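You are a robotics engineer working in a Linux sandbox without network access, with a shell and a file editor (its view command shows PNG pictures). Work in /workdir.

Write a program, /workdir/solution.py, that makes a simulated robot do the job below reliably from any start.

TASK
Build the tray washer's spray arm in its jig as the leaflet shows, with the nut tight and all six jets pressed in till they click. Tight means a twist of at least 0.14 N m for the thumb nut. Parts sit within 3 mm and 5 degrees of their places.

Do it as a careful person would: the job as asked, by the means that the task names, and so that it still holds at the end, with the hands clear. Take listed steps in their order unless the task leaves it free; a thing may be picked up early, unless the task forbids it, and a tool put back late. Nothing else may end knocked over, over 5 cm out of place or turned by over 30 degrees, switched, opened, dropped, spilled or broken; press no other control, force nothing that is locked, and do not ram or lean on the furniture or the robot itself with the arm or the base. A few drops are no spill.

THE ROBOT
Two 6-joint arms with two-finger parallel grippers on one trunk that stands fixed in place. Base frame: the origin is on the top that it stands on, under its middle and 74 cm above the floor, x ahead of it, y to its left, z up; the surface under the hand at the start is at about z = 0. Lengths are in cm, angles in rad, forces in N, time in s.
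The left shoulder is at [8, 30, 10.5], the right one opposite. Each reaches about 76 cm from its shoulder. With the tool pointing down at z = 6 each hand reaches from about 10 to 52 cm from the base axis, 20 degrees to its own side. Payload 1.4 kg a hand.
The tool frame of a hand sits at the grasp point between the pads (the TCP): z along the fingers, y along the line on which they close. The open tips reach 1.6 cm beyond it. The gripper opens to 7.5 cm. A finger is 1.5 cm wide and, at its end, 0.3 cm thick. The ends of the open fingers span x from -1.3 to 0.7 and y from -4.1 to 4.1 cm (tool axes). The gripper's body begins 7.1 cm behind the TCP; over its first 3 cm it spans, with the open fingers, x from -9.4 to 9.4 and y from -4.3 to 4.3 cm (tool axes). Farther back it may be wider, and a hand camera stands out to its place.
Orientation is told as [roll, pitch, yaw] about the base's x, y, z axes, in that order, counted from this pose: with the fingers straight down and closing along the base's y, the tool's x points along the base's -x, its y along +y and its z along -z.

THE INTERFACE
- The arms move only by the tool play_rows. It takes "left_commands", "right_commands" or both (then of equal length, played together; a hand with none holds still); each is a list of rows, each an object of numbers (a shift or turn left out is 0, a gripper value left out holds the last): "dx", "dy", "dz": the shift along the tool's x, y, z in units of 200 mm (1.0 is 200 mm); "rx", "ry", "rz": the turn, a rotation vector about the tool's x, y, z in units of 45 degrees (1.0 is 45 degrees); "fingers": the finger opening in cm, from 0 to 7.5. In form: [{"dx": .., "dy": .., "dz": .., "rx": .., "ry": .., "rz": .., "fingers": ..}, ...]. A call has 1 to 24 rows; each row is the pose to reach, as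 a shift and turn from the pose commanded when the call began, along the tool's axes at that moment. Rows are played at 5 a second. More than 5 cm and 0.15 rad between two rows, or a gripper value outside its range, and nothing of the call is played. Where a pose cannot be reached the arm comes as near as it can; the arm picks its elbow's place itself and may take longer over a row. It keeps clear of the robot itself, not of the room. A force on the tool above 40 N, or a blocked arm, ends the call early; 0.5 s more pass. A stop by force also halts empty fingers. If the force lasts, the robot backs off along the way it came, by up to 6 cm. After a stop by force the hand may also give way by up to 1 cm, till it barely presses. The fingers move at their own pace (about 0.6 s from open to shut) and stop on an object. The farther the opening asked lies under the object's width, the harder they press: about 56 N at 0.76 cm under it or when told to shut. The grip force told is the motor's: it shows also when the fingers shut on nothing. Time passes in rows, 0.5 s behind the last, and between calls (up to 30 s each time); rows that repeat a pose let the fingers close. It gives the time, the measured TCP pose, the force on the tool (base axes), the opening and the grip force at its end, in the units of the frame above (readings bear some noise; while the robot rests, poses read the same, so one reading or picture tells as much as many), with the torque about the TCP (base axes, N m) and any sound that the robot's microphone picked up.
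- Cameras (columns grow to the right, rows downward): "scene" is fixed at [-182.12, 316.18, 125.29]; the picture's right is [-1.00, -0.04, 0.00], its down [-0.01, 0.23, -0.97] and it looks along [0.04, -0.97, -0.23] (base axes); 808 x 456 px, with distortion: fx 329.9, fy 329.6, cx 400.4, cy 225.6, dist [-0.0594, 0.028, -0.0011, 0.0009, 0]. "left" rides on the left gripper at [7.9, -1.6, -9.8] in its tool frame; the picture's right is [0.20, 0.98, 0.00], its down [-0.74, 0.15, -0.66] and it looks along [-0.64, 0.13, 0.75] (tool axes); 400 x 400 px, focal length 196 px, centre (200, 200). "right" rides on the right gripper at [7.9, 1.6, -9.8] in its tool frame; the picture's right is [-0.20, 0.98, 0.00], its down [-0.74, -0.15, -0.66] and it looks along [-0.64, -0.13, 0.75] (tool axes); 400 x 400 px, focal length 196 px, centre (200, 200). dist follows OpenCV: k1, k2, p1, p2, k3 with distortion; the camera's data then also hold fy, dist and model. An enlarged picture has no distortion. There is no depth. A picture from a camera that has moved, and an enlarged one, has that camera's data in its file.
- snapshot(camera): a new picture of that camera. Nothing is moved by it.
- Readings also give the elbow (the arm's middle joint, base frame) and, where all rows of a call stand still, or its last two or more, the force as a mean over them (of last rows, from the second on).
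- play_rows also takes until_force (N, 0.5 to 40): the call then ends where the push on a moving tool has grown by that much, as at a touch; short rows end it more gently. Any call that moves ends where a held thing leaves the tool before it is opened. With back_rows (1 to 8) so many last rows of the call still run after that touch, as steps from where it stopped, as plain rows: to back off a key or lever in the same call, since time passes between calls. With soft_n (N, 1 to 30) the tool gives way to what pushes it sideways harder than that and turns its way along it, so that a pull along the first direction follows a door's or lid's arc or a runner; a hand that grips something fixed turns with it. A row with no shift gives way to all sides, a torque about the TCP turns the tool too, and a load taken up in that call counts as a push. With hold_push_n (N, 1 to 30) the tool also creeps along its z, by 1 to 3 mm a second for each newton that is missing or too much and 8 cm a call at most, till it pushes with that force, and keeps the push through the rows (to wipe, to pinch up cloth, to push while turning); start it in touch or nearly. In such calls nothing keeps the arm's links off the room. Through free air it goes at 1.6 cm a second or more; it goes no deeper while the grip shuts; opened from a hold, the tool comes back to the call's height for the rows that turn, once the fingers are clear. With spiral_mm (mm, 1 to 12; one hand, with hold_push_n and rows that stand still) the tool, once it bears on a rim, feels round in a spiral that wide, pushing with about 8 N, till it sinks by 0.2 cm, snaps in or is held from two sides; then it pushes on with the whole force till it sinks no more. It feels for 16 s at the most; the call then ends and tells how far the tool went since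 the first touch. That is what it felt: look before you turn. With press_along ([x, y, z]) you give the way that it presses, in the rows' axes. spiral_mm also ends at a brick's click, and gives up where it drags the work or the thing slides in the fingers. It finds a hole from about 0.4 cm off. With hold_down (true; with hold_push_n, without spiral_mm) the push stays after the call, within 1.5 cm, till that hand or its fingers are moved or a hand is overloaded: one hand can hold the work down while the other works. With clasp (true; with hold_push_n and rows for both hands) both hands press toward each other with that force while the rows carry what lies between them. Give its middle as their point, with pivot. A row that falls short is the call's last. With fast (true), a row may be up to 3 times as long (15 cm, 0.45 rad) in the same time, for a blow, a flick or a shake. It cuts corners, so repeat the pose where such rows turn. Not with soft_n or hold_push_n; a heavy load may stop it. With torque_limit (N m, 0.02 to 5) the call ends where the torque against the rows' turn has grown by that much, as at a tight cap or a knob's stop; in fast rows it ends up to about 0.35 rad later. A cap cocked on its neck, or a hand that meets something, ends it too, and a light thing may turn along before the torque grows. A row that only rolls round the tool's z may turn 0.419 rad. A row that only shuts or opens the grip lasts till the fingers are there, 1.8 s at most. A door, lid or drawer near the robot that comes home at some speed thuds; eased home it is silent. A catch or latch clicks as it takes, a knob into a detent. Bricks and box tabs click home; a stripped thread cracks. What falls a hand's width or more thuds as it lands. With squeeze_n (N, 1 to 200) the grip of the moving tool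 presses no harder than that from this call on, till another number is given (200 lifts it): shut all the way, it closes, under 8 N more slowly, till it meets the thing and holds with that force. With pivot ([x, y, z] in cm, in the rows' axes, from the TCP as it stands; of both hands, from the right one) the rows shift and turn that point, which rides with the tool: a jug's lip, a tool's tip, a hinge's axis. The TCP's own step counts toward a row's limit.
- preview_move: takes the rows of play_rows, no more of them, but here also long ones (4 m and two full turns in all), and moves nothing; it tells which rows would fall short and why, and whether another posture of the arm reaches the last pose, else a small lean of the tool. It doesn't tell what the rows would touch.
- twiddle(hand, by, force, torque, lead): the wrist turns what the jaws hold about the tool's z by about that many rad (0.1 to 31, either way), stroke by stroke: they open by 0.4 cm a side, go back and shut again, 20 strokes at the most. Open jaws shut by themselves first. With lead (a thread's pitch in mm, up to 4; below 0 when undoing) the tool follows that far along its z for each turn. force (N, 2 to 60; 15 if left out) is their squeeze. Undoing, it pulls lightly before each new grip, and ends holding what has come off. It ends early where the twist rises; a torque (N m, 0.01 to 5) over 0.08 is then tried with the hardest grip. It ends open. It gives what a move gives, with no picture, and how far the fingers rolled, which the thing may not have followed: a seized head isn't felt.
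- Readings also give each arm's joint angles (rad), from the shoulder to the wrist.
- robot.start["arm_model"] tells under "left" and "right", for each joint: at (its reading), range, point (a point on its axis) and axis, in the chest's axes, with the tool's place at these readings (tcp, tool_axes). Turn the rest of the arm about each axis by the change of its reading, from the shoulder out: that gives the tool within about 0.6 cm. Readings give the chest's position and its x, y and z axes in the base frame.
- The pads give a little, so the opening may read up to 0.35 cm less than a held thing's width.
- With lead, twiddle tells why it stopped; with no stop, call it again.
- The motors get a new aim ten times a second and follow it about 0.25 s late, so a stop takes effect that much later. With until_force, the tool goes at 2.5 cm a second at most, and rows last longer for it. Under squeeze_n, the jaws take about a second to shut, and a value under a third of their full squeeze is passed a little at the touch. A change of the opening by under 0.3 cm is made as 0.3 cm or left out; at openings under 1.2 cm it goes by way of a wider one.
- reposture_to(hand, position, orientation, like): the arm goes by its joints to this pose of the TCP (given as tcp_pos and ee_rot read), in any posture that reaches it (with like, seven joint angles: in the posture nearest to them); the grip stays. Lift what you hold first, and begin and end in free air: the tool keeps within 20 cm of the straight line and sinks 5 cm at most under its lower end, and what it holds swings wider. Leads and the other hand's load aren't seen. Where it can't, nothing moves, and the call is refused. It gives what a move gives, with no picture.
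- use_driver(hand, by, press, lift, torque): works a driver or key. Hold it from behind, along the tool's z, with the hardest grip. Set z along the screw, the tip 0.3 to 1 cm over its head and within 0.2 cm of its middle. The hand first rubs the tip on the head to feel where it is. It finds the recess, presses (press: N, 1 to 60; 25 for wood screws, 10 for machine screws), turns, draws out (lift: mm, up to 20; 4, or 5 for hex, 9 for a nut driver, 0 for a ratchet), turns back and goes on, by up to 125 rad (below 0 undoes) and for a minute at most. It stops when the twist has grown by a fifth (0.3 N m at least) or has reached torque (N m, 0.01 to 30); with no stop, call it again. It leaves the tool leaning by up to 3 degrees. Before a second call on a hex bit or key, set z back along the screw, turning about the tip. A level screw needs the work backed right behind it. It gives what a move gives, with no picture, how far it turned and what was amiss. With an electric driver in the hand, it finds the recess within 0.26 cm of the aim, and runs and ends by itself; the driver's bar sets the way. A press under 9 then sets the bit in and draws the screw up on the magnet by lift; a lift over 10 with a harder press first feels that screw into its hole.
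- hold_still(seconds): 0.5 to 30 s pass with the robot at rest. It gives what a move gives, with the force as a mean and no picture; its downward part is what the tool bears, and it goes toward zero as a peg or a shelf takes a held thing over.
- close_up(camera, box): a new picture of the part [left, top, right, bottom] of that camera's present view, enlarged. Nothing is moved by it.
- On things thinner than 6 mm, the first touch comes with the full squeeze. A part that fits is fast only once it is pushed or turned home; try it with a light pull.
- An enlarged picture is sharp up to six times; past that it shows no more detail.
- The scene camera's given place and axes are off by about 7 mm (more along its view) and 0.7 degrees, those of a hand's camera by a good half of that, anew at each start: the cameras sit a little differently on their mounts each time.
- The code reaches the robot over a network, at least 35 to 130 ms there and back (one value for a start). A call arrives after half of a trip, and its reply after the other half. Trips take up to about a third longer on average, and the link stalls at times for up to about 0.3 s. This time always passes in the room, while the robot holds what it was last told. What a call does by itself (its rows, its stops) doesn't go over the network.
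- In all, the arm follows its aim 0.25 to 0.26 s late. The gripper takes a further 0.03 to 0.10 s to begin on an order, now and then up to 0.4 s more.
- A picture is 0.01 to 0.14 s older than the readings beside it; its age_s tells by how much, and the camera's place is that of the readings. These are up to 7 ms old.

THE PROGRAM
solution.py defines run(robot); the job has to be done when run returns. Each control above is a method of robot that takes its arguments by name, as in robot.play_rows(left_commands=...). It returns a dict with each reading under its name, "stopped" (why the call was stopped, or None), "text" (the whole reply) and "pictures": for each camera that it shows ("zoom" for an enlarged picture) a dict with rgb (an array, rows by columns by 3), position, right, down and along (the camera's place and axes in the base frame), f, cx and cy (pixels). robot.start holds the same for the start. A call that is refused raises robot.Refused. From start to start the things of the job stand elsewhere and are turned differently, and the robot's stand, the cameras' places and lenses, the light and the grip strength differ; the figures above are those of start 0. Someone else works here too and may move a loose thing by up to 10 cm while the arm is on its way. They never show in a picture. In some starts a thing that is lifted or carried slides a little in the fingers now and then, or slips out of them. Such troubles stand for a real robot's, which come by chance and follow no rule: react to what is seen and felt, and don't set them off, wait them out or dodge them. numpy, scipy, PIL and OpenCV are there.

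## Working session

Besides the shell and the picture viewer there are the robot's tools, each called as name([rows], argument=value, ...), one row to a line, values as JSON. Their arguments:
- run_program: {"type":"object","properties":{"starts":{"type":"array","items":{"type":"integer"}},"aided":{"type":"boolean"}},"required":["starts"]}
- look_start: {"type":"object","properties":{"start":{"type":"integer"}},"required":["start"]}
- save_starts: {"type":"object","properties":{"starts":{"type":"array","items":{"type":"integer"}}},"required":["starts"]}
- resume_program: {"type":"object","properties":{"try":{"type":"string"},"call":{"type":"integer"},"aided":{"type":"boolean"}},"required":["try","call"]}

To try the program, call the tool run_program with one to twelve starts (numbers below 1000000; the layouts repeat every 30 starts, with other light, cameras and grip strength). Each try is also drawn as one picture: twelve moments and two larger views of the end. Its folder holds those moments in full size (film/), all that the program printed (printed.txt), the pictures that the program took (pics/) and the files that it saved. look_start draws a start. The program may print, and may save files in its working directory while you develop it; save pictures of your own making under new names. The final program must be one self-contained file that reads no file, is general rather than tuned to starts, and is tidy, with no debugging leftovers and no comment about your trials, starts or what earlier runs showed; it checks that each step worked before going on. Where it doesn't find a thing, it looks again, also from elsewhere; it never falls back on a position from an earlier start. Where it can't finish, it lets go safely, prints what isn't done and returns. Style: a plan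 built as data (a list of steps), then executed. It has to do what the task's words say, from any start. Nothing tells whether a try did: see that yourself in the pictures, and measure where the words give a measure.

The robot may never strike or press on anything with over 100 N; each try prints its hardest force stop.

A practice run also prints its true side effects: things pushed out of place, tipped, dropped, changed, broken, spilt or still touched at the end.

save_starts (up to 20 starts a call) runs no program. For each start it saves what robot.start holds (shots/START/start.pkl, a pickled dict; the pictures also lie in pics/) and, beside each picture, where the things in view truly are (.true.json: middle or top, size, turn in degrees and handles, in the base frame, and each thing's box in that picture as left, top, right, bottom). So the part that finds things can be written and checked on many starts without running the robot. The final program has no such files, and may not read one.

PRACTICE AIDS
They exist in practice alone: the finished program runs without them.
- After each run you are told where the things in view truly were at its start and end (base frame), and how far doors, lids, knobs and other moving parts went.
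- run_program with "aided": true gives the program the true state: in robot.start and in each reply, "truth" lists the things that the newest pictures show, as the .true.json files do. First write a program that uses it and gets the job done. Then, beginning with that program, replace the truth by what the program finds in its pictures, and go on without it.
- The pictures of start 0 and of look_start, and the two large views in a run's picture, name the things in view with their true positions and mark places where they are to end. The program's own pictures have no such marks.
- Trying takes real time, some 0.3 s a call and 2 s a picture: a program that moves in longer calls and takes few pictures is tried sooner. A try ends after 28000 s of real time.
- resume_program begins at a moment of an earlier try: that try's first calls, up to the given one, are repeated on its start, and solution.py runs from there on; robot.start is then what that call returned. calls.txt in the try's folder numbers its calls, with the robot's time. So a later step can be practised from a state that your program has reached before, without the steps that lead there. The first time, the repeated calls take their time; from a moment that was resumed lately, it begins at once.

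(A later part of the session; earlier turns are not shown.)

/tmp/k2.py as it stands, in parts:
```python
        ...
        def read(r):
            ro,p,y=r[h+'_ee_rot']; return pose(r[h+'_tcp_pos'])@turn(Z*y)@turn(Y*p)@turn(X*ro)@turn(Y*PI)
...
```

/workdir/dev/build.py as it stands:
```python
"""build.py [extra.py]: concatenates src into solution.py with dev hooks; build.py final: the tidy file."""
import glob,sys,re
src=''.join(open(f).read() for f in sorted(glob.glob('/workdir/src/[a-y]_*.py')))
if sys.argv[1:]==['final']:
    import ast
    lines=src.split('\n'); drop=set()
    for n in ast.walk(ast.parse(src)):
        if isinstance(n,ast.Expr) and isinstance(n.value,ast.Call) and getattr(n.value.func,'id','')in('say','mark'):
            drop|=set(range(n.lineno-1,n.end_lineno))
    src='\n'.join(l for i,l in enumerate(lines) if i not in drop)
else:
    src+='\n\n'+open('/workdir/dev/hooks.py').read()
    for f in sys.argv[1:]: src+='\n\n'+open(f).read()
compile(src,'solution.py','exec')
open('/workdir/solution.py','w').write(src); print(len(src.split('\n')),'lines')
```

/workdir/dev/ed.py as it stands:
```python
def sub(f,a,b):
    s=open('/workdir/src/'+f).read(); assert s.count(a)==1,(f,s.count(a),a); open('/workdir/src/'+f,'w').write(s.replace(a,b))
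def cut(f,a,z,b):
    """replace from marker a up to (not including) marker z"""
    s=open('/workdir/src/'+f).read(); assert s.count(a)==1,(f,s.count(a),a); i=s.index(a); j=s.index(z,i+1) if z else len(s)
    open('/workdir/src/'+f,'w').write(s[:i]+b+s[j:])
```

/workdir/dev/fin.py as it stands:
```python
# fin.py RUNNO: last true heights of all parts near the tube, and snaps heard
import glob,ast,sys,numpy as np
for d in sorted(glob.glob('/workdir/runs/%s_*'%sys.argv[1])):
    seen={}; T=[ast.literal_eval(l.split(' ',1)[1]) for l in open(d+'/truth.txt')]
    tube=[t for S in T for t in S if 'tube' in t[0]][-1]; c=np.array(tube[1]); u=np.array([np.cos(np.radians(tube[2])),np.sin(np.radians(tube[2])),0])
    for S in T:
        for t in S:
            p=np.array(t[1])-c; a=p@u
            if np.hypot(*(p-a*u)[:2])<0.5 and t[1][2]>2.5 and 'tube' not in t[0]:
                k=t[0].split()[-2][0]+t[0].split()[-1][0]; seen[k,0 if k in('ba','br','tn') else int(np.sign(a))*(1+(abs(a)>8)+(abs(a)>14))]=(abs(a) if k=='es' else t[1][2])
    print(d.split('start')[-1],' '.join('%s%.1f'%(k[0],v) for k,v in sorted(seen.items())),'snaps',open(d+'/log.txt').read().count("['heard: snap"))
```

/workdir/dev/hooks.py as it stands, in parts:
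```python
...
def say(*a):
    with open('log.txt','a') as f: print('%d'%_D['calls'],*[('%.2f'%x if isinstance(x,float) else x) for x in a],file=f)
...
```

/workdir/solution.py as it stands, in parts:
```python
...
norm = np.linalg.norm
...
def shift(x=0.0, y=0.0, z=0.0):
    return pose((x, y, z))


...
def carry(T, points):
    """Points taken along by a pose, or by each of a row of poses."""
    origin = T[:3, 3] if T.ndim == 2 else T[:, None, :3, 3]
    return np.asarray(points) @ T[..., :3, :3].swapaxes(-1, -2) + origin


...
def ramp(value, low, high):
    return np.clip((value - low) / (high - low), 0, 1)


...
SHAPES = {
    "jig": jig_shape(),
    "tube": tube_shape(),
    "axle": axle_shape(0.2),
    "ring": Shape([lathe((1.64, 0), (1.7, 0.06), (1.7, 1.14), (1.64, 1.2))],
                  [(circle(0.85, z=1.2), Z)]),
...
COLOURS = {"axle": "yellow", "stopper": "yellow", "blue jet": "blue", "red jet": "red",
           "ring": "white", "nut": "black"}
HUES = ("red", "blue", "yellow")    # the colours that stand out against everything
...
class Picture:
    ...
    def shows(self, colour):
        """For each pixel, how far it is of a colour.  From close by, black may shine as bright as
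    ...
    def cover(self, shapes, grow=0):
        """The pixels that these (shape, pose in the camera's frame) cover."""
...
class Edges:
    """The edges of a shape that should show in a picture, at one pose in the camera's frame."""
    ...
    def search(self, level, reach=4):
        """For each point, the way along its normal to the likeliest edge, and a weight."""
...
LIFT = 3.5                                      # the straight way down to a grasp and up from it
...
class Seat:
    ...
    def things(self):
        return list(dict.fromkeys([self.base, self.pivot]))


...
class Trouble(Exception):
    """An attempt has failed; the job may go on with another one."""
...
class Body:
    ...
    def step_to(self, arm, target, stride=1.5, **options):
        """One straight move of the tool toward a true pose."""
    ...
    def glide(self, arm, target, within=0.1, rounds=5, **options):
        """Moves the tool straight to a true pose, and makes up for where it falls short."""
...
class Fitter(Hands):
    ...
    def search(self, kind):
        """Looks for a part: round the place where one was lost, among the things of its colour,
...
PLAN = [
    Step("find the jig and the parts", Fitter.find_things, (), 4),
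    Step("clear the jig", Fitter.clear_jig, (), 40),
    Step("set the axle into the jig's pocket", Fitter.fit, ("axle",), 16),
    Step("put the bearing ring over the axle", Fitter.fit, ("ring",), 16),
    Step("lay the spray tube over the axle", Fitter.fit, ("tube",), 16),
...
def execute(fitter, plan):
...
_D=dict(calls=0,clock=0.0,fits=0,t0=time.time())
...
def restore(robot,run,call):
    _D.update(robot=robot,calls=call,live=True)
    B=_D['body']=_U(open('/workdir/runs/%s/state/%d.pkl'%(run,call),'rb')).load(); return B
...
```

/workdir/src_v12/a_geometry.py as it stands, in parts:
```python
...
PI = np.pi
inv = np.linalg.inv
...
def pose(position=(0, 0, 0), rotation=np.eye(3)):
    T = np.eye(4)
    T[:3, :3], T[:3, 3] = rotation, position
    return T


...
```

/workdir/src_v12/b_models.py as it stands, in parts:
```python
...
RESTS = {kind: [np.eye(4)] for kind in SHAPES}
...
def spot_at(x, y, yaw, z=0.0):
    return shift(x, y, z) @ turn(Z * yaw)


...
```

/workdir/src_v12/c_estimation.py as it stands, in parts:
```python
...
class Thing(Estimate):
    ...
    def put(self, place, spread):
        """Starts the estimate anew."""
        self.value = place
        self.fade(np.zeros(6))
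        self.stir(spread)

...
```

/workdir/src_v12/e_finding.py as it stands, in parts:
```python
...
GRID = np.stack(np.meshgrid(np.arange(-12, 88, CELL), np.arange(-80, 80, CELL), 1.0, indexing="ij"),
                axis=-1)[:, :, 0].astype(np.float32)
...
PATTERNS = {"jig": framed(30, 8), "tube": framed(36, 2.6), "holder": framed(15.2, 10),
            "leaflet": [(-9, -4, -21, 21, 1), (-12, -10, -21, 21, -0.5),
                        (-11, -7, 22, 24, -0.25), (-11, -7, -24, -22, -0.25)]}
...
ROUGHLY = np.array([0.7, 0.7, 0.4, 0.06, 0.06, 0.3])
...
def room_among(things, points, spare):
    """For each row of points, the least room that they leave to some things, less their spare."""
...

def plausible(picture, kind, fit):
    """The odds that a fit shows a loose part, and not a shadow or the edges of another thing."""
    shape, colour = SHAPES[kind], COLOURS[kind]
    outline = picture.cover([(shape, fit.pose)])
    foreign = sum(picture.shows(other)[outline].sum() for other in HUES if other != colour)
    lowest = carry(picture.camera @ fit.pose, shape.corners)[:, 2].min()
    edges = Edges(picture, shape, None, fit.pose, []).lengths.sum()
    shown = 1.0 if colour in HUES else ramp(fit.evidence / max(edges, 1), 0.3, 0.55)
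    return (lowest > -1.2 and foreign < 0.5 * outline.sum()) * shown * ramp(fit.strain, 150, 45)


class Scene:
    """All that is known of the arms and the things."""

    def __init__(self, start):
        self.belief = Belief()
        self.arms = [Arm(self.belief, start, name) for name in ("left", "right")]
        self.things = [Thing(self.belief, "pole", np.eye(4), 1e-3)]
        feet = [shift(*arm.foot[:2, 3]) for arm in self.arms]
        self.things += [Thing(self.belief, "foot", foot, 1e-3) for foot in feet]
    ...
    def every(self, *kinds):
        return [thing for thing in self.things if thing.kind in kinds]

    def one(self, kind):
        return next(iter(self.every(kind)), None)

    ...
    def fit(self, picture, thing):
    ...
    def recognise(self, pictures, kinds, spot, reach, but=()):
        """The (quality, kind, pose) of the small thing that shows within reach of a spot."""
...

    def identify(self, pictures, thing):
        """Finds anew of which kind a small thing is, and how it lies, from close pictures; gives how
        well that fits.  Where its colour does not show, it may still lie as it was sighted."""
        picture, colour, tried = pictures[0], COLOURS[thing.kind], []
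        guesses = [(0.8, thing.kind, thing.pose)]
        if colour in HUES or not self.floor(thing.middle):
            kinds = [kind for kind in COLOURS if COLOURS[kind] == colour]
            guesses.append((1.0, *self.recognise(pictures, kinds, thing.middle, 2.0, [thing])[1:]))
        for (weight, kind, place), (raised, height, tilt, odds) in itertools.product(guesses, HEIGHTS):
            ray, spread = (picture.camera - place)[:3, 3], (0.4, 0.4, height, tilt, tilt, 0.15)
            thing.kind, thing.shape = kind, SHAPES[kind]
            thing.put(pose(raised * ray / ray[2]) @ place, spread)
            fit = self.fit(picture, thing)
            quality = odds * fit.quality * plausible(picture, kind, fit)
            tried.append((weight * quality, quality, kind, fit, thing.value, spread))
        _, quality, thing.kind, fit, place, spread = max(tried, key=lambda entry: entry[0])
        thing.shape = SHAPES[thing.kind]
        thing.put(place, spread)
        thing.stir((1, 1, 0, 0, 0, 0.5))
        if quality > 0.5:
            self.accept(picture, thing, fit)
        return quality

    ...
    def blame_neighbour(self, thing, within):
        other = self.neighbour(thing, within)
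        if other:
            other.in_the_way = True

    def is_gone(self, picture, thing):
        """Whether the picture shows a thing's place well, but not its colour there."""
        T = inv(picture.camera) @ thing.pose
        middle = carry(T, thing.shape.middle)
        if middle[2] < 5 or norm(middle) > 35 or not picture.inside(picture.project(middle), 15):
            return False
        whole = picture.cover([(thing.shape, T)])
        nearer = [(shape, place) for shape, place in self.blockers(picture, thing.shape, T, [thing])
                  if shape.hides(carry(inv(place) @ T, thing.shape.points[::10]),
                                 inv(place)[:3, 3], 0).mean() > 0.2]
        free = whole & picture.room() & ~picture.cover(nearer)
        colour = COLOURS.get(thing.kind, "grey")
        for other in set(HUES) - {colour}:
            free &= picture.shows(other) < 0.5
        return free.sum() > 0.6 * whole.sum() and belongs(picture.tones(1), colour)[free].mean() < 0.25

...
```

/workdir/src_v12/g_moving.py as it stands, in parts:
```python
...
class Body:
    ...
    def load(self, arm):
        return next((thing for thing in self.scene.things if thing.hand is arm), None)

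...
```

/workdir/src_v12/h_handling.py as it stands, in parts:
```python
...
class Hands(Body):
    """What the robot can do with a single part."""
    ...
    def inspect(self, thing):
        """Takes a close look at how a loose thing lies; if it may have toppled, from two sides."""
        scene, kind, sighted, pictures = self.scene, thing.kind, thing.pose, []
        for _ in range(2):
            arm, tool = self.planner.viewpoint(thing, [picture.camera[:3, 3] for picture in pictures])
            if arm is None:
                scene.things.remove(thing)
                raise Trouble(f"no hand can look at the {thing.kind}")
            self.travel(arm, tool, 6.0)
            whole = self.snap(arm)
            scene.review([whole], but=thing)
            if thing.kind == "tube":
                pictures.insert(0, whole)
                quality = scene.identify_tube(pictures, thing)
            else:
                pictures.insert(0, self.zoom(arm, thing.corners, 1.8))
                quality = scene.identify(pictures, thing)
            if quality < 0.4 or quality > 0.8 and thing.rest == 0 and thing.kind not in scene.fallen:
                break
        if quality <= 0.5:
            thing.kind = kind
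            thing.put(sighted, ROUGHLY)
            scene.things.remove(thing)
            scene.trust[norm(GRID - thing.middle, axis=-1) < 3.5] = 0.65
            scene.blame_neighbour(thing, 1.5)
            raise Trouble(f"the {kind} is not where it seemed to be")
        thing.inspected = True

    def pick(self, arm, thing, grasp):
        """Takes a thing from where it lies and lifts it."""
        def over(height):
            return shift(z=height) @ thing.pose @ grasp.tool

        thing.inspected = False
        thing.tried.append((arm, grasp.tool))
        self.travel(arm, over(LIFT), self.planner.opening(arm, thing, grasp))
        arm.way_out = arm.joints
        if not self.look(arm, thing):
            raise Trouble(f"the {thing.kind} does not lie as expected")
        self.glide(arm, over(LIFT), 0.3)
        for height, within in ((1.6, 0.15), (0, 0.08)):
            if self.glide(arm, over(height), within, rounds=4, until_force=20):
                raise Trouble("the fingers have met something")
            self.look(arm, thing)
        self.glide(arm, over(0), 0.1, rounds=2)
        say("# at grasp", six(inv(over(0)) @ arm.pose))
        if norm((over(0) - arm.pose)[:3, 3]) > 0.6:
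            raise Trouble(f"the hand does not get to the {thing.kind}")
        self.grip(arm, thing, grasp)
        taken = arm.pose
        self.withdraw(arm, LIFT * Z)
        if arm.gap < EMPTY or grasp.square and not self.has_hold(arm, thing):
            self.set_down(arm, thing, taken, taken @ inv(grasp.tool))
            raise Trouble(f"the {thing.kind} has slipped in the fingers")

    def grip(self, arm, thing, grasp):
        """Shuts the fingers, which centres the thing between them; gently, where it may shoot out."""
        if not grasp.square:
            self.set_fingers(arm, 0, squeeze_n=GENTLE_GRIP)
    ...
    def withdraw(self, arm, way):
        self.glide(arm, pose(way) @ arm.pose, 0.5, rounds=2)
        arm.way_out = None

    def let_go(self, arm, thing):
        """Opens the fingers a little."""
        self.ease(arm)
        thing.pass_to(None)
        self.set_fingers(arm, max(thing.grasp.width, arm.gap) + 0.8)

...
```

```bash
cd /workdir && export OMP_NUM_THREADS=1 OPENBLAS_NUM_THREADS=1; python - <<'EOF'
exec(open('dev/ed.py').read())
E,H='e_finding.py','h_handling.py'
cut(E,'''def plausible(picture, kind, fit):''','''class Scene:''','')
sub(E,'''    def identify(self, pictures, thing):''','''    def plausible(self, picture, kind, fit):
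        """The odds that a fit shows a loose part, and not a shadow or the edges of another thing."""
        shape, colour, place = SHAPES[kind], COLOURS[kind], picture.camera @ fit.pose
        outline = picture.cover([(shape, fit.pose)])
        foreign = sum(picture.shows(other)[outline].sum() for other in HUES if other != colour)
        if carry(place, shape.corners)[:, 2].min() < -1.2 or foreign > 0.5 * outline.sum():
            return 0.0
        odds = ramp(fit.strain, 150, 45)
        if colour not in HUES:
            edges = Edges(picture, shape, None, fit.pose, []).lengths.sum()
            room = room_among(self.every(*PATTERNS), carry(place, shape.middle)[None, None], np.zeros(1))
            odds *= ramp(fit.evidence / max(edges, 1), 0.3, 0.55) * (room[0] > 0.1)
        return odds

    def identify(self, pictures, thing):''')
sub(E,"fit.quality * plausible(picture, kind, fit)","fit.quality * self.plausible(picture, kind, fit)")
sub(E,'''            guesses.append((1.0, *self.recognise(pictures, kinds, thing.middle, 2.0, [thing])[1:]))
''','''            quality, kind, place = self.recognise(pictures, kinds, thing.middle, 2.0, [thing])
            if quality > 0.05:
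                guesses.append((1.0, kind, place))
''')
sub(E,'''    def is_gone(self, picture, thing):''','''    def dismiss(self, thing):
        """Drops a sighting that has proved false, unless another part hides the thing."""
        self.things.remove(thing)
        self.trust[norm(GRID - thing.middle, axis=-1) < 3.5] = 0.65
        self.blame_neighbour(thing, 1.5)

    def is_gone(self, picture, thing):''')
sub(E,'''"""Drops a sighting that has proved false, unless another part hides the thing."""''','''"""Drops a sighting that has not been borne out; a part next to it may be hiding the thing."""''')
sub(H,'''            scene.things.remove(thing)
            scene.trust[norm(GRID - thing.middle, axis=-1) < 3.5] = 0.65
            scene.blame_neighbour(thing, 1.5)
''','''            scene.dismiss(thing)
''')
sub(H,'''        taken = arm.pose
        self.withdraw(arm, LIFT * Z)
''','''        taken = arm.pose
        self.step_to(arm, shift(z=LIFT) @ taken)
        if (arm.pose - taken)[2, 3] < LIFT / 4:
            self.let_go(arm, thing)
            self.scene.dismiss(thing)
            raise Trouble(f"what seemed to be the {thing.kind} does not come up")
        self.glide(arm, shift(z=LIFT) @ taken, 0.5, rounds=1)
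        arm.way_out = None
''')
EOF
python dev/build.py final && python dev/lint.py; cp solution.py /tmp/final_candidate.py
cat > /tmp/x.py <<'EOF'
def run(robot):
    B = restore(robot, '063_start191', 56); _D['plan'] = len(PLAN) - 1
    _rec, _room, state = Scene.recognise, room_among, dict(lax=True)
    def rec(self, *a):
        q, k, p = _rec(self, *a)
        return (max(q, 0.06) if state['lax'] else q), k, p
    _pl = Scene.plausible
    def pl(self, picture, kind, fit):
        if not state['lax']: return _pl(self, picture, kind, fit)
        kept = self.things; self.things = []
        try: return _pl(self, picture, kind, fit)
        finally: self.things = kept
    _dis = Scene.dismiss
    def dis(self, t): state['lax'] = False; _dis(self, t)
    Scene.recognise, Scene.plausible, Scene.dismiss = rec, pl, dis
    execute(B, [PLAN[1]._replace(attempts=7)])
EOF
python dev/build.py /tmp/x.py
(K=nut,ring python dev/idtest.py /tmp/id5_a.pkl 063 060 > /tmp/o1.txt 2>&1 &); (K=nut,ring python dev/idtest.py /tmp/id5_b.pkl 058 053 > /tmp/o2.txt 2>&1 &)
python - <<'EOF'
import glob,re
r=[]
for d in glob.glob('/workdir/runs/06[3]_*')+glob.glob('/workdir/runs/058_*'):
    R={int(l.split()[0]):l for l in open(d+'/replies.txt')}
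    for l in open(d+'/log.txt'):
        m=re.match(r'(\d+) # grip ([a-z ]+) ',l)
        if m and int(m.group(1))+1 in R:
            n=int(m.group(1)); h='left' if 'left_commands' in R[n] else 'right'
            z=[re.search(h+r'_tcp_pos: \[.*?, .*?, (.*?)\]',R[k]) for k in (n,n+1)]
            if all(z) and float(z[0].group(1))<5.5: r.append((round(float(z[1].group(1))-float(z[0].group(1)),2),m.group(2),d[-8:],n))
r.sort(); print(len(r),r[:10])
EOF
```

```text
2583 lines
[]
2696 lines
399 [(0.24, 'nut', 'start191', 83), (2.19, 'stopper', 'start273', 579), (2.35, 'axle', 'start136', 185), (2.41, 'axle', 'start130', 120), (2.44, 'axle', 'start137', 72), (2.48, 'axle', 'start144', 72), (2.49, 'stopper', 'start161', 670), (2.51, 'blue jet', 'start273', 979), (2.52, 'axle', 'start141', 145), (2.52, 'red jet', 'start146', 938)]
```

resume_program(try="063_start191", call=56, aided=true)

```text
start 191: the program ran to its end; ended at 187 s after 92 calls; force stops 0; side effects: none; picture: runs/064_start191/film.png
truly, at the start (base frame, cm): spray tube middle [22.4, 26.0, 1.3], turned 31.0 degrees; end stopper middle [33.4, -24.2, 1.0], turned 27.0 degrees; blue jet middle [68.1, 28.0, 1.0], turned 27.0 degrees; blue jet middle [48.0, 46.3, 1.0], turned -30.0 degrees; red jet middle [45.8, 9.0, 1.1], turned 117.0 degrees; red jet middle [65.4, 35.4, 1.1], turned 176.0 degrees; jet holder middle [54.8, 37.1, 1.2], turned -135.0 degrees; leaflet middle [63.9, 0.1, 13.3], turned -141.0 degrees
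truly, at the end (base frame, cm): spray tube middle [22.4, 26.0, 1.3], turned 31.0 degrees; blue jet middle [68.1, 28.0, 1.0], turned 27.0 degrees; blue jet middle [33.3, 23.9, 0.9], turned -60.0 degrees; blue jet middle [48.0, 46.3, 1.0], turned -30.0 degrees; red jet middle [65.4, 35.4, 1.1], turned 176.0 degrees; jet holder middle [54.8, 37.1, 1.2], turned -135.0 degrees; leaflet middle [63.9, 0.1, 13.3], turned -141.0 degrees
The spray arm is built.
```

```bash
cd /workdir && cp /tmp/final_candidate.py solution.py; d=$(ls -d runs/*_start191 | tail -1); grep -v " fit " $d/log.txt | grep -E "black|TROUBLE|STEP|REPLY|gone|plan|grip|\['nut" | cut -c1-140 | head -30; cat /tmp/o1.txt /tmp/o2.txt
```

```text
56 MARK STEP 1 clear the jig clock 0 real 35 cpu 0
59 # gone blue jet [34.85 -0.66  0.95]
60 #    ['nut1 0.39 29', 'nut1 0.30 224']
64 #    ['nut1 0.00 315']
64 # TROUBLE clear the jig Trouble('the nut is not where it seemed to be')
70 #    ['nut2 0.45 0', 'nut1 0.41 330', 'nut1 0.34 29', 'nut0 0.33 0']
70 # black [ 40.  -44.8   1. ] 0.33 nut 0.45
71 # plan blue jet 0 [33.37  0.51  2.5 ] home 0.08 direct inf
89 # grip blue jet 2.60 2.70 [ 0.13 -0.02  0.16  0.    0.02  0.  ]
116 # plan blue jet 0 [51.41 21.1   0.96] home 0.08 direct inf
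126 # grip blue jet 1.79 1.91 [-0.01 -0.12 -0.16 -0.    0.    0.  ]
56
96
```

```bash
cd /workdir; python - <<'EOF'
import pickle,numpy as np
L=pickle.load(open('/tmp/id5_a.pkl','rb'))+pickle.load(open('/tmp/id5_b.pkl','rb'))
print(len(L),sum(1 for o in L if o[3]))
for o in L:
    if (o[3] and (o[4]<=.6 or abs(o[7]-o[3][1])>.5)) or (not o[3] and o[4]>.2): print(*o[:9])
EOF
cat > /tmp/x.py <<'EOF'
def run(robot):
    B = restore(robot, '063_start191', 56); _D['plan'] = len(PLAN) - 1
    sc = B.scene; nut, jig = sc.one('nut'), sc.one('jig')
    x = 13.5 * np.sign(carry(inv(jig.pose), nut.middle)[0])
    y = 1.2 * np.sign(carry(inv(jig.pose), nut.middle)[1])
    for yaw in (0, PI / 2):
        place = jig.pose @ spot_at(x, y, yaw, 1.2) @ RESTS['nut'][1]
        if abs(place[:3, 2] @ jig.pose[:3, 0]) > 0.9: break
    nut.put(place, 0.1 * ROUGHLY); nut.inspected = nut.in_the_way = True
    say('# planted', nut.middle)
    _look, _dis, state = Hands.look, Scene.dismiss, dict(lax=True)
    def look(self, *a): return True if state['lax'] else _look(self, *a)
    def dis(self, t): state['lax'] = False; _dis(self, t)
    Hands.look, Scene.dismiss = look, dis
    execute(B, PLAN[1:2])
EOF
python dev/build.py /tmp/x.py
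```

```text
152 132
060_start131 61 nut ('thumb nut', 0.8, 0) 0.25 nut 1 3.1 [32.0, 2.4]
060_start131 68 nut ('thumb nut', 0.8, 0) 0.48 nut 0 0.8 [32.9, 0.1]
063_start161 60 nut ('thumb nut', 0.8, 0) 0.0 nut 0 0.8 [31.4, 0.1]
063_start161 396 nut ('thumb nut', 0.8, 0) 0.54 nut 0 0.9 [33.7, 0.7]
063_start191 60 nut ('thumb nut', 0.8, 0) 0.0 nut 0 0.8 [31.5, -0.0]
063_start191 66 nut ('thumb nut', 0.8, 0) 0.28 nut 0 2.2 [31.9, 0.2]
058_start131 61 nut ('thumb nut', 0.8, 0) 0.14 nut 0 2.2 [31.2, 0.3]
058_start131 67 nut ('thumb nut', 0.8, 0) 0.06 nut 1 2.9 [33.3, 2.6]
2695 lines
```

resume_program(try="063_start191", call=56, aided=true)

```text
start 191: the program ran to its end; ended at 203 s after 93 calls; force stops 0; side effects: none; picture: runs/065_start191/film.png
truly, at the start (base frame, cm): spray tube middle [22.4, 26.0, 1.3], turned 31.0 degrees; end stopper middle [33.4, -24.2, 1.0], turned 27.0 degrees; blue jet middle [68.1, 28.0, 1.0], turned 27.0 degrees; blue jet middle [48.0, 46.3, 1.0], turned -30.0 degrees; red jet middle [45.8, 9.0, 1.1], turned 117.0 degrees; red jet middle [65.4, 35.4, 1.1], turned 176.0 degrees; jet holder middle [54.8, 37.1, 1.2], turned -135.0 degrees; leaflet middle [63.9, 0.1, 13.3], turned -141.0 degrees
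truly, at the end (base frame, cm): spray tube middle [22.4, 26.0, 1.3], turned 31.0 degrees; blue jet middle [68.1, 28.0, 1.0], turned 27.0 degrees; blue jet middle [32.9, 23.9, 0.9], turned -60.0 degrees; blue jet middle [48.0, 46.3, 1.0], turned -30.0 degrees; red jet middle [65.4, 35.4, 1.1], turned 176.0 degrees; jet holder middle [54.8, 37.1, 1.2], turned -135.0 degrees; leaflet middle [63.9, 0.1, 13.3], turned -141.0 degrees
The spray arm is built.
```

```bash
cd /workdir && cp /tmp/final_candidate.py solution.py; d=$(ls -d runs/*_start191 | tail -1); grep -v " fit " $d/log.txt | grep -E "planted|black|TROUBLE|STEP|REPLY|gone|plan|grip|\['nut" | cut -c1-150 | head -40
```

```text
56 # planted [27.45  1.32  2.73]
56 MARK STEP 1 clear the jig clock 0 real 1 cpu 0
56 # plan nut 1 [27.45  1.32  2.73] home 0.00 direct inf
65 # grip nut 1.22 1.60 [ 0.06 -0.52  0.05  0.02  0.   -0.  ]
68 # TROUBLE clear the jig Trouble('what seemed to be the nut does not come up')
71 # gone blue jet [34.85 -0.66  0.95]
113 #    ['nut0 0.51 0', 'nut2 0.42 0', 'nut1 0.36 224', 'nut1 0.27 119']
113 # black [16. 52.  1.] 0.5 nut 0.51
118 # plan blue jet 0 [51.45 21.21  0.96] home 0.08 direct inf
130 # grip blue jet 1.77 1.91 [ 0.16  0.06  0.1  -0.    0.    0.  ]
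```

```bash
cd /workdir && for d in runs/0{35,36,37,38,41,42,47,53,58,63}_start*; do n=$(grep -c "stopped on its way\|arm has met something" $d/log.txt 2>/dev/null); [ "${n:-0}" != 0 ] && echo "$d $n"; done; grep -E "^(39[0-9]|40[0-2]) +(fit nut|#    \['nut|# plan)" runs/063_start161/log.txt | cut -c1-120; grep -h "TROUBLE" runs/063_start1{3,4,6}*/log.txt | cut -c1-120; python dev/fin.py 063 2>&1 | cut -c1-200 | tail -14
```

```text
runs/035_start16 2
runs/037_start43 1
runs/038_start49 1
runs/038_start66 2
runs/053_start109 1
runs/053_start115 1
runs/058_start132 2
runs/058_start136 1
runs/058_start273 1
runs/063_start191 42
390 #    ['nut0 0.72 0', 'nut2 0.58 0', 'nut1 0.43 270', 'nut1 0.36 315']
390    fit nut q 0.52 ev 613/1106 strain 23.9 [-0.37 -0.75  0.4  -0.99 -0.43 -0.43]
390    fit nut q 0.53 ev 627/1328 strain 3.1 [-0.33 -1.02  0.1   5.41  0.45  0.4 ]
390    fit nut q 0.53 ev 633/1301 strain 8.3 [ -0.24  -1.48  -0.94   5.33   0.74 -10.49]
390    fit nut q 0.72 ev 1030/1439 strain 1.5 [ 0.03 -0.09 -0.02  0.28 -0.21 12.06]
390    fit nut q 0.75 ev 1056/1477 strain 1.5 [ 0.05 -0.24 -0.4   0.98 -0.39 11.14]
390    fit nut q 0.73 ev 1043/1572 strain 5.2 [ 0.11 -0.69 -1.41  0.64 -0.14  0.58]
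396 #    ['nut0 0.56 0', 'nut2 0.43 0', 'nut1 0.40 285', 'nut1 0.31 105']
396    fit nut q 0.38 ev 389/1326 strain 18.3 [-0.4   0.65  0.27 -0.98 -0.57  5.32]
396    fit nut q 0.62 ev 849/1363 strain 3.5 [ -0.22   0.39  -0.41  -0.09  -0.01 -19.05]
396    fit nut q 0.62 ev 843/1450 strain 8.1 [-0.65  1.01 -1.45  0.05  0.15  6.75]
396    fit nut q 0.62 ev 849/1250 strain 2.9 [ 0.39 -0.62 -0.   -0.1  -0.11 14.87]
396    fit nut q 0.53 ev 655/1467 strain 2.5 [-0.09  0.05 -0.88  2.67  2.3  -1.55]
396    fit nut q 0.62 ev 845/1379 strain 4.6 [-0.26  0.32 -1.45  0.26 -0.02  1.56]
396 # plan nut 0 [33.45  0.75  0.8 ] home 0.12 direct 0.20
402    fit nut q 0.74 ev 1109/1469 strain 4.6 [ 0.05 -0.17  0.02  0.5   0.17  1.24]
402    fit nut q 0.76 ev 1154/1489 strain 0.3 [ 0.06 -0.18  0.    0.39  0.19  2.82]
753 # TROUBLE press a blue jet in Trouble('the blue jet does not lie as expected')
756 # TROUBLE press a blue jet in Trouble('the blue jet is not where it seemed to be')
445 # TROUBLE push an end stopper in Trouble('the stopper does not lie as expected')
118 # TROUBLE set the axle into the jig's pocket Trouble('the axle has slipped in the fingers')
514 # TROUBLE push an end stopper in Trouble('the stopper does not lie as expected')
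517 # TROUBLE push an end stopper in Trouble('the stopper is not where it seemed to be')
147 # TROUBLE put the bearing ring over the axle Trouble('the ring does not lie as expected')
60 # TROUBLE clear the jig Trouble('the nut is not where it seemed to be')
339 # TROUBLE put the thumb nut on Trouble('the nut is not where it seemed to be')
137 ba4.6 bj6.9 bj6.9 bj6.9 bj6.9 br3.2 es17.2 es17.1 rj6.4 rj6.5 tn7.3 snaps 6
138 ba4.6 bj6.9 bj6.9 bj6.9 bj7.0 br3.2 es17.2 es17.2 rj6.4 rj6.4 tn7.3 snaps 6
139 ba4.6 bj17.9 bj6.9 bj6.9 bj6.9 bj6.9 br3.2 es17.2 es17.2 rj6.4 rj6.4 tn7.3 snaps 6
140 ba4.6 bj6.9 bj6.9 bj6.9 bj6.9 br3.2 es17.2 es17.2 rj6.5 rj6.4 tn7.3 snaps 6
141 ba4.6 bj6.9 bj6.9 bj6.9 bj6.9 br3.2 es17.3 es17.2 rj6.5 rj6.4 tn7.3 snaps 6
142 ba4.6 bj6.9 bj6.9 bj6.9 bj6.9 br3.2 es17.2 es17.2 rj6.5 rj6.5 tn7.3 snaps 6
143 ba4.6 bj4.3 bj6.9 bj6.9 bj6.9 bj6.9 br3.2 es17.2 es17.2 rj6.5 rj16.5 rj6.5 tn7.3 snaps 6
145 ba4.6 bj6.9 bj6.9 bj6.9 bj6.9 br3.2 es17.2 es17.2 rj6.5 rj6.4 tn7.3 snaps 6
146 ba4.6 bj6.9 bj6.9 bj6.9 bj6.9 br3.2 es17.2 es17.2 rj6.4 rj13.7 rj6.5 tn7.3 snaps 6
147 ba4.6 bj7.0 bj6.9 bj6.9 bj6.9 br3.2 es17.1 es17.3 rj6.5 rj6.4 tn7.3 snaps 6
161 ba4.6 bj6.9 bj6.9 bj6.9 bj6.9 br3.2 es17.2 es17.2 rj6.5 rj6.4 tn7.3 snaps 6
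191  snaps 0
```

```bash
cd /workdir && ls && wc -l src/*.py solution.py && cmp solution.py /tmp/final_candidate.py; grep -n "def swing_to" -A48 src/g_moving.py; grep -n "def carry_out" -B2 -A70 src/i_job.py
```

```text
dev
pics
runs
shots
solution.py
src
src_v1
src_v10
src_v11
src_v12
src_v2
src_v3
src_v4
src_v5
src_v7
src_v8
src_v9
start0
   191 src/a_geometry.py
   150 src/b_models.py
   266 src/c_estimation.py
   259 src/d_pictures.py
   554 src/e_finding.py
   419 src/f_planning.py
   189 src/g_moving.py
   371 src/h_handling.py
   213 src/i_job.py
  2582 solution.py
  5194 total
109:    def swing_to(self, arm, goal, gap=None):
110-        if np.isnan(goal).any():
111-            raise Trouble("a pose is out of reach")
112-        for _ in range(3):
113-            path = self.planner.route(arm, goal, max(arm.gap, gap or 0), self.load(arm))
114-            if path is None:
115-                raise Trouble("there is no free way for the arm")
116-            if self.play(arm, path, gap):
117-                raise Trouble("the arm was stopped on its way")
118-            say("# swung", abs(arm.joints - goal).max())
119-            if abs(arm.joints - goal).max() < 0.25:
120-                return
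121-        raise Trouble("the arm does not get to its goal")
122-
123-    def survey_posture(self, arm, reach, bearing, height, lean):
124-        return arm.chain.inverse(shift(*arm.foot[:2, 3], height) @ turn(-Z * arm.side * bearing)
125-                                 @ shift(reach) @ DOWN @ turn(Y * lean))
126-
127-    def park(self, arm):
128-        goal = self.survey_posture(arm, *PARKED)
129-        if abs(goal - arm.joints).max() > 0.2:
130-            self.swing_to(arm, goal)
131-
132-    def snap(self, arm):
133-        return Picture(arm, self.call("snapshot", camera=arm.name)["pictures"][arm.name])
134-
135-    def zoom(self, arm, points, border=0.8):
136-        """An enlarged picture of some points in the base frame, with a border round them."""
137-        view = arm.view
138-        points = carry(inv(arm.pose @ arm.mount.value), points)
139-        pixels = view.project(points)
140-        low, high = pixels.min(0), pixels.max(0)
141-        size = np.clip(max(high - low) + 2 * border * view.f / max(points[:, 2].mean(), 5),
142-                       view.size / 5.5, view.size)
143-        corner = np.clip((low + high - size) / 2, 0, view.size - size)
144-        box = [int(value) for value in (*corner, *(corner.astype(int) + int(size)))]
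145-        return Picture(arm, self.call("close_up", camera=arm.name, box=box)["pictures"]["zoom"])
146-
147-    def calibrate_camera(self, arm):
148-        """Finds where a camera truly sits from its view of the fingers at two openings."""
149-        for gap in (3.0, 7.5):
150-            self.set_fingers(arm, gap)
151-            self.set_fingers(arm, gap)
152-            ends = carry(arm.pose, [(0, side * gap / 2, z) for side in (-1, 1) for z in (TIP, -4)])
153-            self.scene.measure_fingers(self.zoom(arm, ends, 1.2))
154-
155-    def first_survey(self):
156-        """Looks over the whole table with both hands, to learn the arms' errors and find the things."""
157-        scene, pictures = self.scene, []
180-
181-
182:def carry_out(fitter, step):
183-    """Makes attempts at a step; gives None when it is done, else the last trouble."""
184-    trouble, shaken = "it took too many attempts", False
185-    for _ in range(step.attempts):
186-        try:
187-            if shaken:
188-                shaken = False
189-                fitter.recover()
190-            if step.action(fitter, *step.arguments):
191-                return None
192-        except (Trouble, fitter.robot.Refused, ArithmeticError, ValueError, cv2.error) as error:
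193-            say("# TROUBLE", step.words, repr(error))
194-            trouble, shaken = str(error), True
195-    return trouble
196-
197-
198-def run(robot):
199-    execute(Fitter(robot), PLAN)
200-
201-
202-def execute(fitter, plan):
203-    for number, step in enumerate(plan):
204-        mark(number, step)
205-        trouble = carry_out(fitter, step)
206-        if trouble:
207-            print(f"Stopped, as {trouble}. Not done:", "; ".join(left.words for left in plan[number:]))
208-            carry_out(fitter, Step("back off", lambda fitter: fitter.recover() or True, (), 2))
209-            carry_out(fitter, PLAN[-1])
210-            return
211-    for kind in fitter.unsure:
212-        print(f"A {kind} is in its hole, but it may not be all the way home.")
213-    print("All parts are fitted." if fitter.unsure else "The spray arm is built.")
```

```bash
cd /workdir && sed -n 1,108p src/g_moving.py; sed -n 1,181p src/i_job.py
```

```text
# ------------------------------------------------------------------------------------------------
# Moving and looking
# ------------------------------------------------------------------------------------------------

class Trouble(Exception):
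    """An attempt has failed; the job may go on with another one."""


# Poses of the survey: reach, bearing (inward from the arm's foot), height, lean of the tool.
SURVEY = [(20, -0.3, 15, 0), (20, 0.3, 15, 0), (20, 0.85, 15, 0), (20, 1.35, 15, 0),
          (26, 1.1, 22, -0.4), (26, 0.55, 22, -0.4), (26, 0, 22, -0.4), (26, -0.55, 22, -0.4),
          (26, -1.1, 22, -0.4), (20, -1.4, 15, 0), (20, -0.85, 15, 0)]
PARKED = SURVEY[-1]


class Body:
    """The robot with what it knows: moves the arms and takes pictures."""

    def __init__(self, robot):
        self.robot, self.scene = robot, Scene(robot.start)
        self.planner, self.arms = Planner(self.scene), self.scene.arms
        self.heard, self.surveys, self.unsure = "", 0, []

    def call(self, control, **arguments):
        reply = getattr(self.robot, control)(**arguments)
        if "left_tcp_pos" in reply:
            for arm in self.arms:
                arm.note(reply)
                arm.wander(arm.joints)
        self.heard += "".join(line for line in reply["text"].splitlines() if line.startswith("heard"))
        return reply

    def load(self, arm):
        return next((thing for thing in self.scene.things if thing.hand is arm), None)

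    def play(self, arm, postures, gap=None, rest=1, start=None, **options):
        """Moves the motors' aim as from a posture, the present one if none is given, through some
        others, as far as it can reach; gives the reason if the arm was stopped."""
        start = arm.joints if start is None else start
        poses, origin = list(arm.chain.forward(np.array(postures))), arm.chain.forward(start)
        poses += poses[-1:] * rest
        arm.aim = arm.aim + postures[-1] - start
        for first in range(0, len(poses), 22):
            chunk = poses[first:first + 22]
            steps = [six(inv(origin) @ T) / np.repeat([20, PI / 4], 3) for T in chunk]
            rows = [dict(zip(("dx", "dy", "dz", "rx", "ry", "rz"), step.tolist())) for step in steps]
            if gap is not None:
                rows = [dict(row, fingers=float(np.clip(gap, 0, 7.5))) for row in rows]
            reply = self.call("play_rows", **{arm.name + "_commands": rows}, **options)
            if reply["stopped"]:
                arm.aim = arm.joints
                return reply["stopped"]
            if "out of reach" in reply["text"]:
                arm.aim = arm.joints + arm.chain.lead(arm.joints, -arm.force)
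                break
            origin = chunk[-1]
        return None

    def bear(self, arm, aim):
        """Sets the motors' aim, which leads the arm while it pushes."""
        return self.play(arm, rows_along(arm.chain, [arm.aim, aim], 2.0), start=arm.aim)

    def ease(self, arm):
        """Takes the push off the tool."""
        for _ in range(3):
            if abs((arm.aim - arm.joints) * Chain.STIFFNESS).max() > 70:
                self.bear(arm, arm.joints)

    def set_fingers(self, arm, gap, **options):
        self.play(arm, [arm.joints], gap, rest=2, **options)

    def step_to(self, arm, target, stride=1.5, **options):
        """One straight move of the tool toward a true pose."""
        here = arm.pose
        way = six(inv(here) @ target)
        count = int(max(norm(way[:3]) / stride, norm(way[3:]) / 0.1)) + 1
        postures = arm.joints_for(np.array([between(here, target, (k + 1) / count)
                                            for k in range(count)]))
        if arm.chain.room(postures).min() < -0.3:
            raise Trouble("a pose is out of reach")
        play, base = arm.play, arm.joints[0]
        for posture in postures:
            if abs(posture[0] - base - play) > 0.0006:
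                play = -np.sign(posture[0] - base - play) * arm.PLAY
            base = posture[0] = posture[0] - play
        return self.play(arm, postures, **options)

    def glide(self, arm, target, within=0.1, rounds=5, **options):
        """Moves the tool straight to a true pose, and makes up for where it falls short."""
        for _ in range(rounds):
            miss = six(inv(arm.pose) @ target)
            if norm(miss[:3]) < within and norm(miss[3:]) < 0.005 + within / 10:
                break
            stopped = self.step_to(arm, target, **options)
            if stopped:
                return stopped
        arm.aim = arm.joints
        return None

    def travel(self, arm, target, gap=None, within=0.4):
        """Takes the tool to a true pose round all that is in the way, the other arm parked."""
        self.park(next(other for other in self.arms if other is not arm))
        self.swing_to(arm, arm.joints_for(target), gap)
        if self.glide(arm, target, within, rounds=2):
            raise Trouble("the arm has met something")



# ------------------------------------------------------------------------------------------------
# The job
# ------------------------------------------------------------------------------------------------

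class Fitter(Hands):
    """The steps of the job.  Each makes one attempt and tells whether the step is done."""

    def __init__(self, robot):
        super().__init__(robot)
        self.target, self.fumbles, self.sought = None, 0, set()

    def find_things(self):
        def known():
            return all(map(self.scene.one, PATTERNS)) and not self.scene.missing()

        if self.scene.table is None:
            self.first_survey()
        else:
            self.survey(known)
        return known() or (self.surveys > 0 and all(map(self.scene.one, ("jig", "tube"))))

    def clear_jig(self):
        """Lays aside the parts that lie where the arm is to be built, or against other parts."""
        def leans(thing):
            if not thing.inspected:
                return scene.neighbour(thing, 1.0)
            return thing.corners[:, 2].min() > 0.6 or thing.kind in JETS and scene.neighbour(thing, 0.2)

        scene = self.scene
        return not self.make_room(None, lambda thing: scene.off_site(thing) < 0 or leans(thing))

    def fit(self, kind):
        """Puts one part of a kind into its seat."""
        if self.make_room(kind, lambda thing: thing.kind != kind and self.scene.off_site(thing) < -0.5):
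            return False
        parts = [thing for thing in self.scene.every(kind) if thing.seat is None]
        if not parts:
            self.search(kind)
            return False
        thing = self.target = min(parts, key=lambda part: (
            not part.hand, part.setbacks, part is not self.target, not part.inspected))
        seats = self.planner.first_seats(thing, seats_for(self.scene, kind))
        if not thing.hand and not thing.inspected:
            self.inspect(thing)
        if thing.kind != kind or not (thing.hand or self.take(thing, seats)):
            return False
        cost, seat, angle = self.planner.best_seat(thing.hand, thing, seats)
        if np.isinf(cost):
            self.fumbles = 2
            raise Trouble(f"the {kind} cannot be fitted as it is held")
        self.insert(thing.hand, thing, seat, angle)
        return True

    def tighten(self, kind):
        self.target = self.scene.one(kind)
        if not self.screw(self.target):
            raise Trouble(f"the {kind} jams above its seat")
        return True

    def rest(self):
        self.free_hands()
        for arm in self.arms:
            self.park(arm)
        return True

    def take(self, thing, seats):
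        """Picks a thing up.  Tells whether it is held for one of the seats; else it has been laid
        where it can be taken better."""
        move = self.planner.plan(thing, seats)
        if move.arm is None:
            self.scene.blame_neighbour(thing, 3.0)
            raise Trouble(f"no hand can take the {thing.kind}")
        self.fumbles = 0
        self.pick(move.arm, thing, move.grasp)
        if move.spot is not None:
            self.lay_down(move.arm, thing, move.spot)
        return move.spot is None

    def make_room(self, wanted, bars):
        """Works on what comes before fitting a wanted kind: finding a part that was lost, and laying
        aside those that bar the work or another part.  Tells whether there was anything to do."""
        things = [thing for thing in self.scene.loose()
                  if (thing.in_the_way or bars(thing)) and thing.setbacks < 4]
        if self.free_hands(None if things else wanted):
            return True
        if self.target and self.target not in self.scene.things:
            self.search(self.target.kind)
            return True
        if things:
            thing = self.target = max(things, key=lambda t: (t.in_the_way, t.inspected, t.middle[2]))
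            if thing.inspected:
                self.take(thing, ())
            else:
                self.inspect(thing)
        return bool(things)

    def free_hands(self, wanted=None):
        """Lays down what the hands hold, unless it is of the wanted kind and held well; tells
        whether there was anything."""
        held = [thing for thing in self.scene.things if thing.hand
                and not (thing.kind == wanted and thing.grasp.square and self.fumbles < 2)]
        for thing in held:
            seats = seats_for(self.scene, wanted) if thing.kind == wanted else ()
            move = self.planner.detour(thing, [(0, thing.hand, thing.grasp)],
                                       self.planner.homeward(thing, seats))
            if move.arm is None:
                raise Trouble(f"there is no place for the {thing.kind}")
            self.lay_down(thing.hand, thing, move.spot)
        return bool(held)

    def search(self, kind):
        """Looks for a part: round the place where one was lost, among the things of its colour,
        all over the table and, if it has been sought before, under the other parts."""
        def found():
            return len(scene.every(kind)) >= wanted

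        def uninspected():
            return (thing for thing in scene.loose() if thing in scene.things and not thing.inspected)

        scene, lost, self.target = self.scene, self.target, None
        wanted, again = min(len(scene.every(kind)) + 1, COUNTS.get(kind, 1)), kind in self.sought
        self.sought.add(kind)
        if lost and lost not in scene.things and (lost.tried or not again):
            arm, tool = self.planner.viewpoint(lost, distances=(15, 19))
            if arm:
                self.travel(arm, tool, 7.5)
                scene.review([self.snap(arm)])
            cover = scene.neighbour(lost, 0.3)
            if cover and cover.kind != kind:
                cover.in_the_way = True
                return
        for thing in uninspected():
            if not found() and COLOURS.get(thing.kind) == COLOURS.get(kind):
                self.inspect(thing)
        if not found():
            self.survey(found)
        for thing in uninspected():
            if again and thing.kind != kind:
                self.inspect(thing)
                thing.in_the_way |= bool(thing.corners[:, 2].min() > scene.floor(thing.middle) + 0.6)

    def recover(self):
        """Takes the hands clear after a failed attempt, and notes what they have lost."""
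        self.fumbles += 1
        if self.target:
            self.target.setbacks += 1
            self.scene.fallen.add(self.target.kind)
        for arm in self.arms:
            thing = self.load(arm)
            if arm.way_out is not None and thing:
                self.ease(arm)
            if thing and arm.gap < EMPTY:
                thing.pass_to(None)
                thing.put(spot_at(*thing.middle[:2], 0) @ RESTS[thing.kind][0], ROUGHLY)
                self.scene.things.remove(thing)
            elif not thing and arm.grip > 5:
                self.set_fingers(arm, arm.gap + 1.0, squeeze_n=FULL_GRIP)
            if arm.way_out is not None:
                way_out, arm.way_out = arm.way_out, None
                self.glide(arm, arm.pose_at(way_out), 0.5, rounds=3)


Step = collections.namedtuple("Step", "words action arguments attempts")

PLAN = [
    Step("find the jig and the parts", Fitter.find_things, (), 4),
    Step("clear the jig", Fitter.clear_jig, (), 40),
    Step("set the axle into the jig's pocket", Fitter.fit, ("axle",), 16),
    Step("put the bearing ring over the axle", Fitter.fit, ("ring",), 16),
    Step("lay the spray tube over the axle", Fitter.fit, ("tube",), 16),
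    Step("put the thumb nut on", Fitter.fit, ("nut",), 16),
    Step("tighten the thumb nut", Fitter.tighten, ("nut",), 4),
    *[Step("push an end stopper in", Fitter.fit, ("stopper",), 16)] * COUNTS["stopper"],
    *[Step("press a blue jet in", Fitter.fit, ("blue jet",), 16)] * COUNTS["blue jet"],
    *[Step("press a red jet in", Fitter.fit, ("red jet",), 16)] * COUNTS["red jet"],
    Step("take the hands clear", Fitter.rest, (), 3),
]
```

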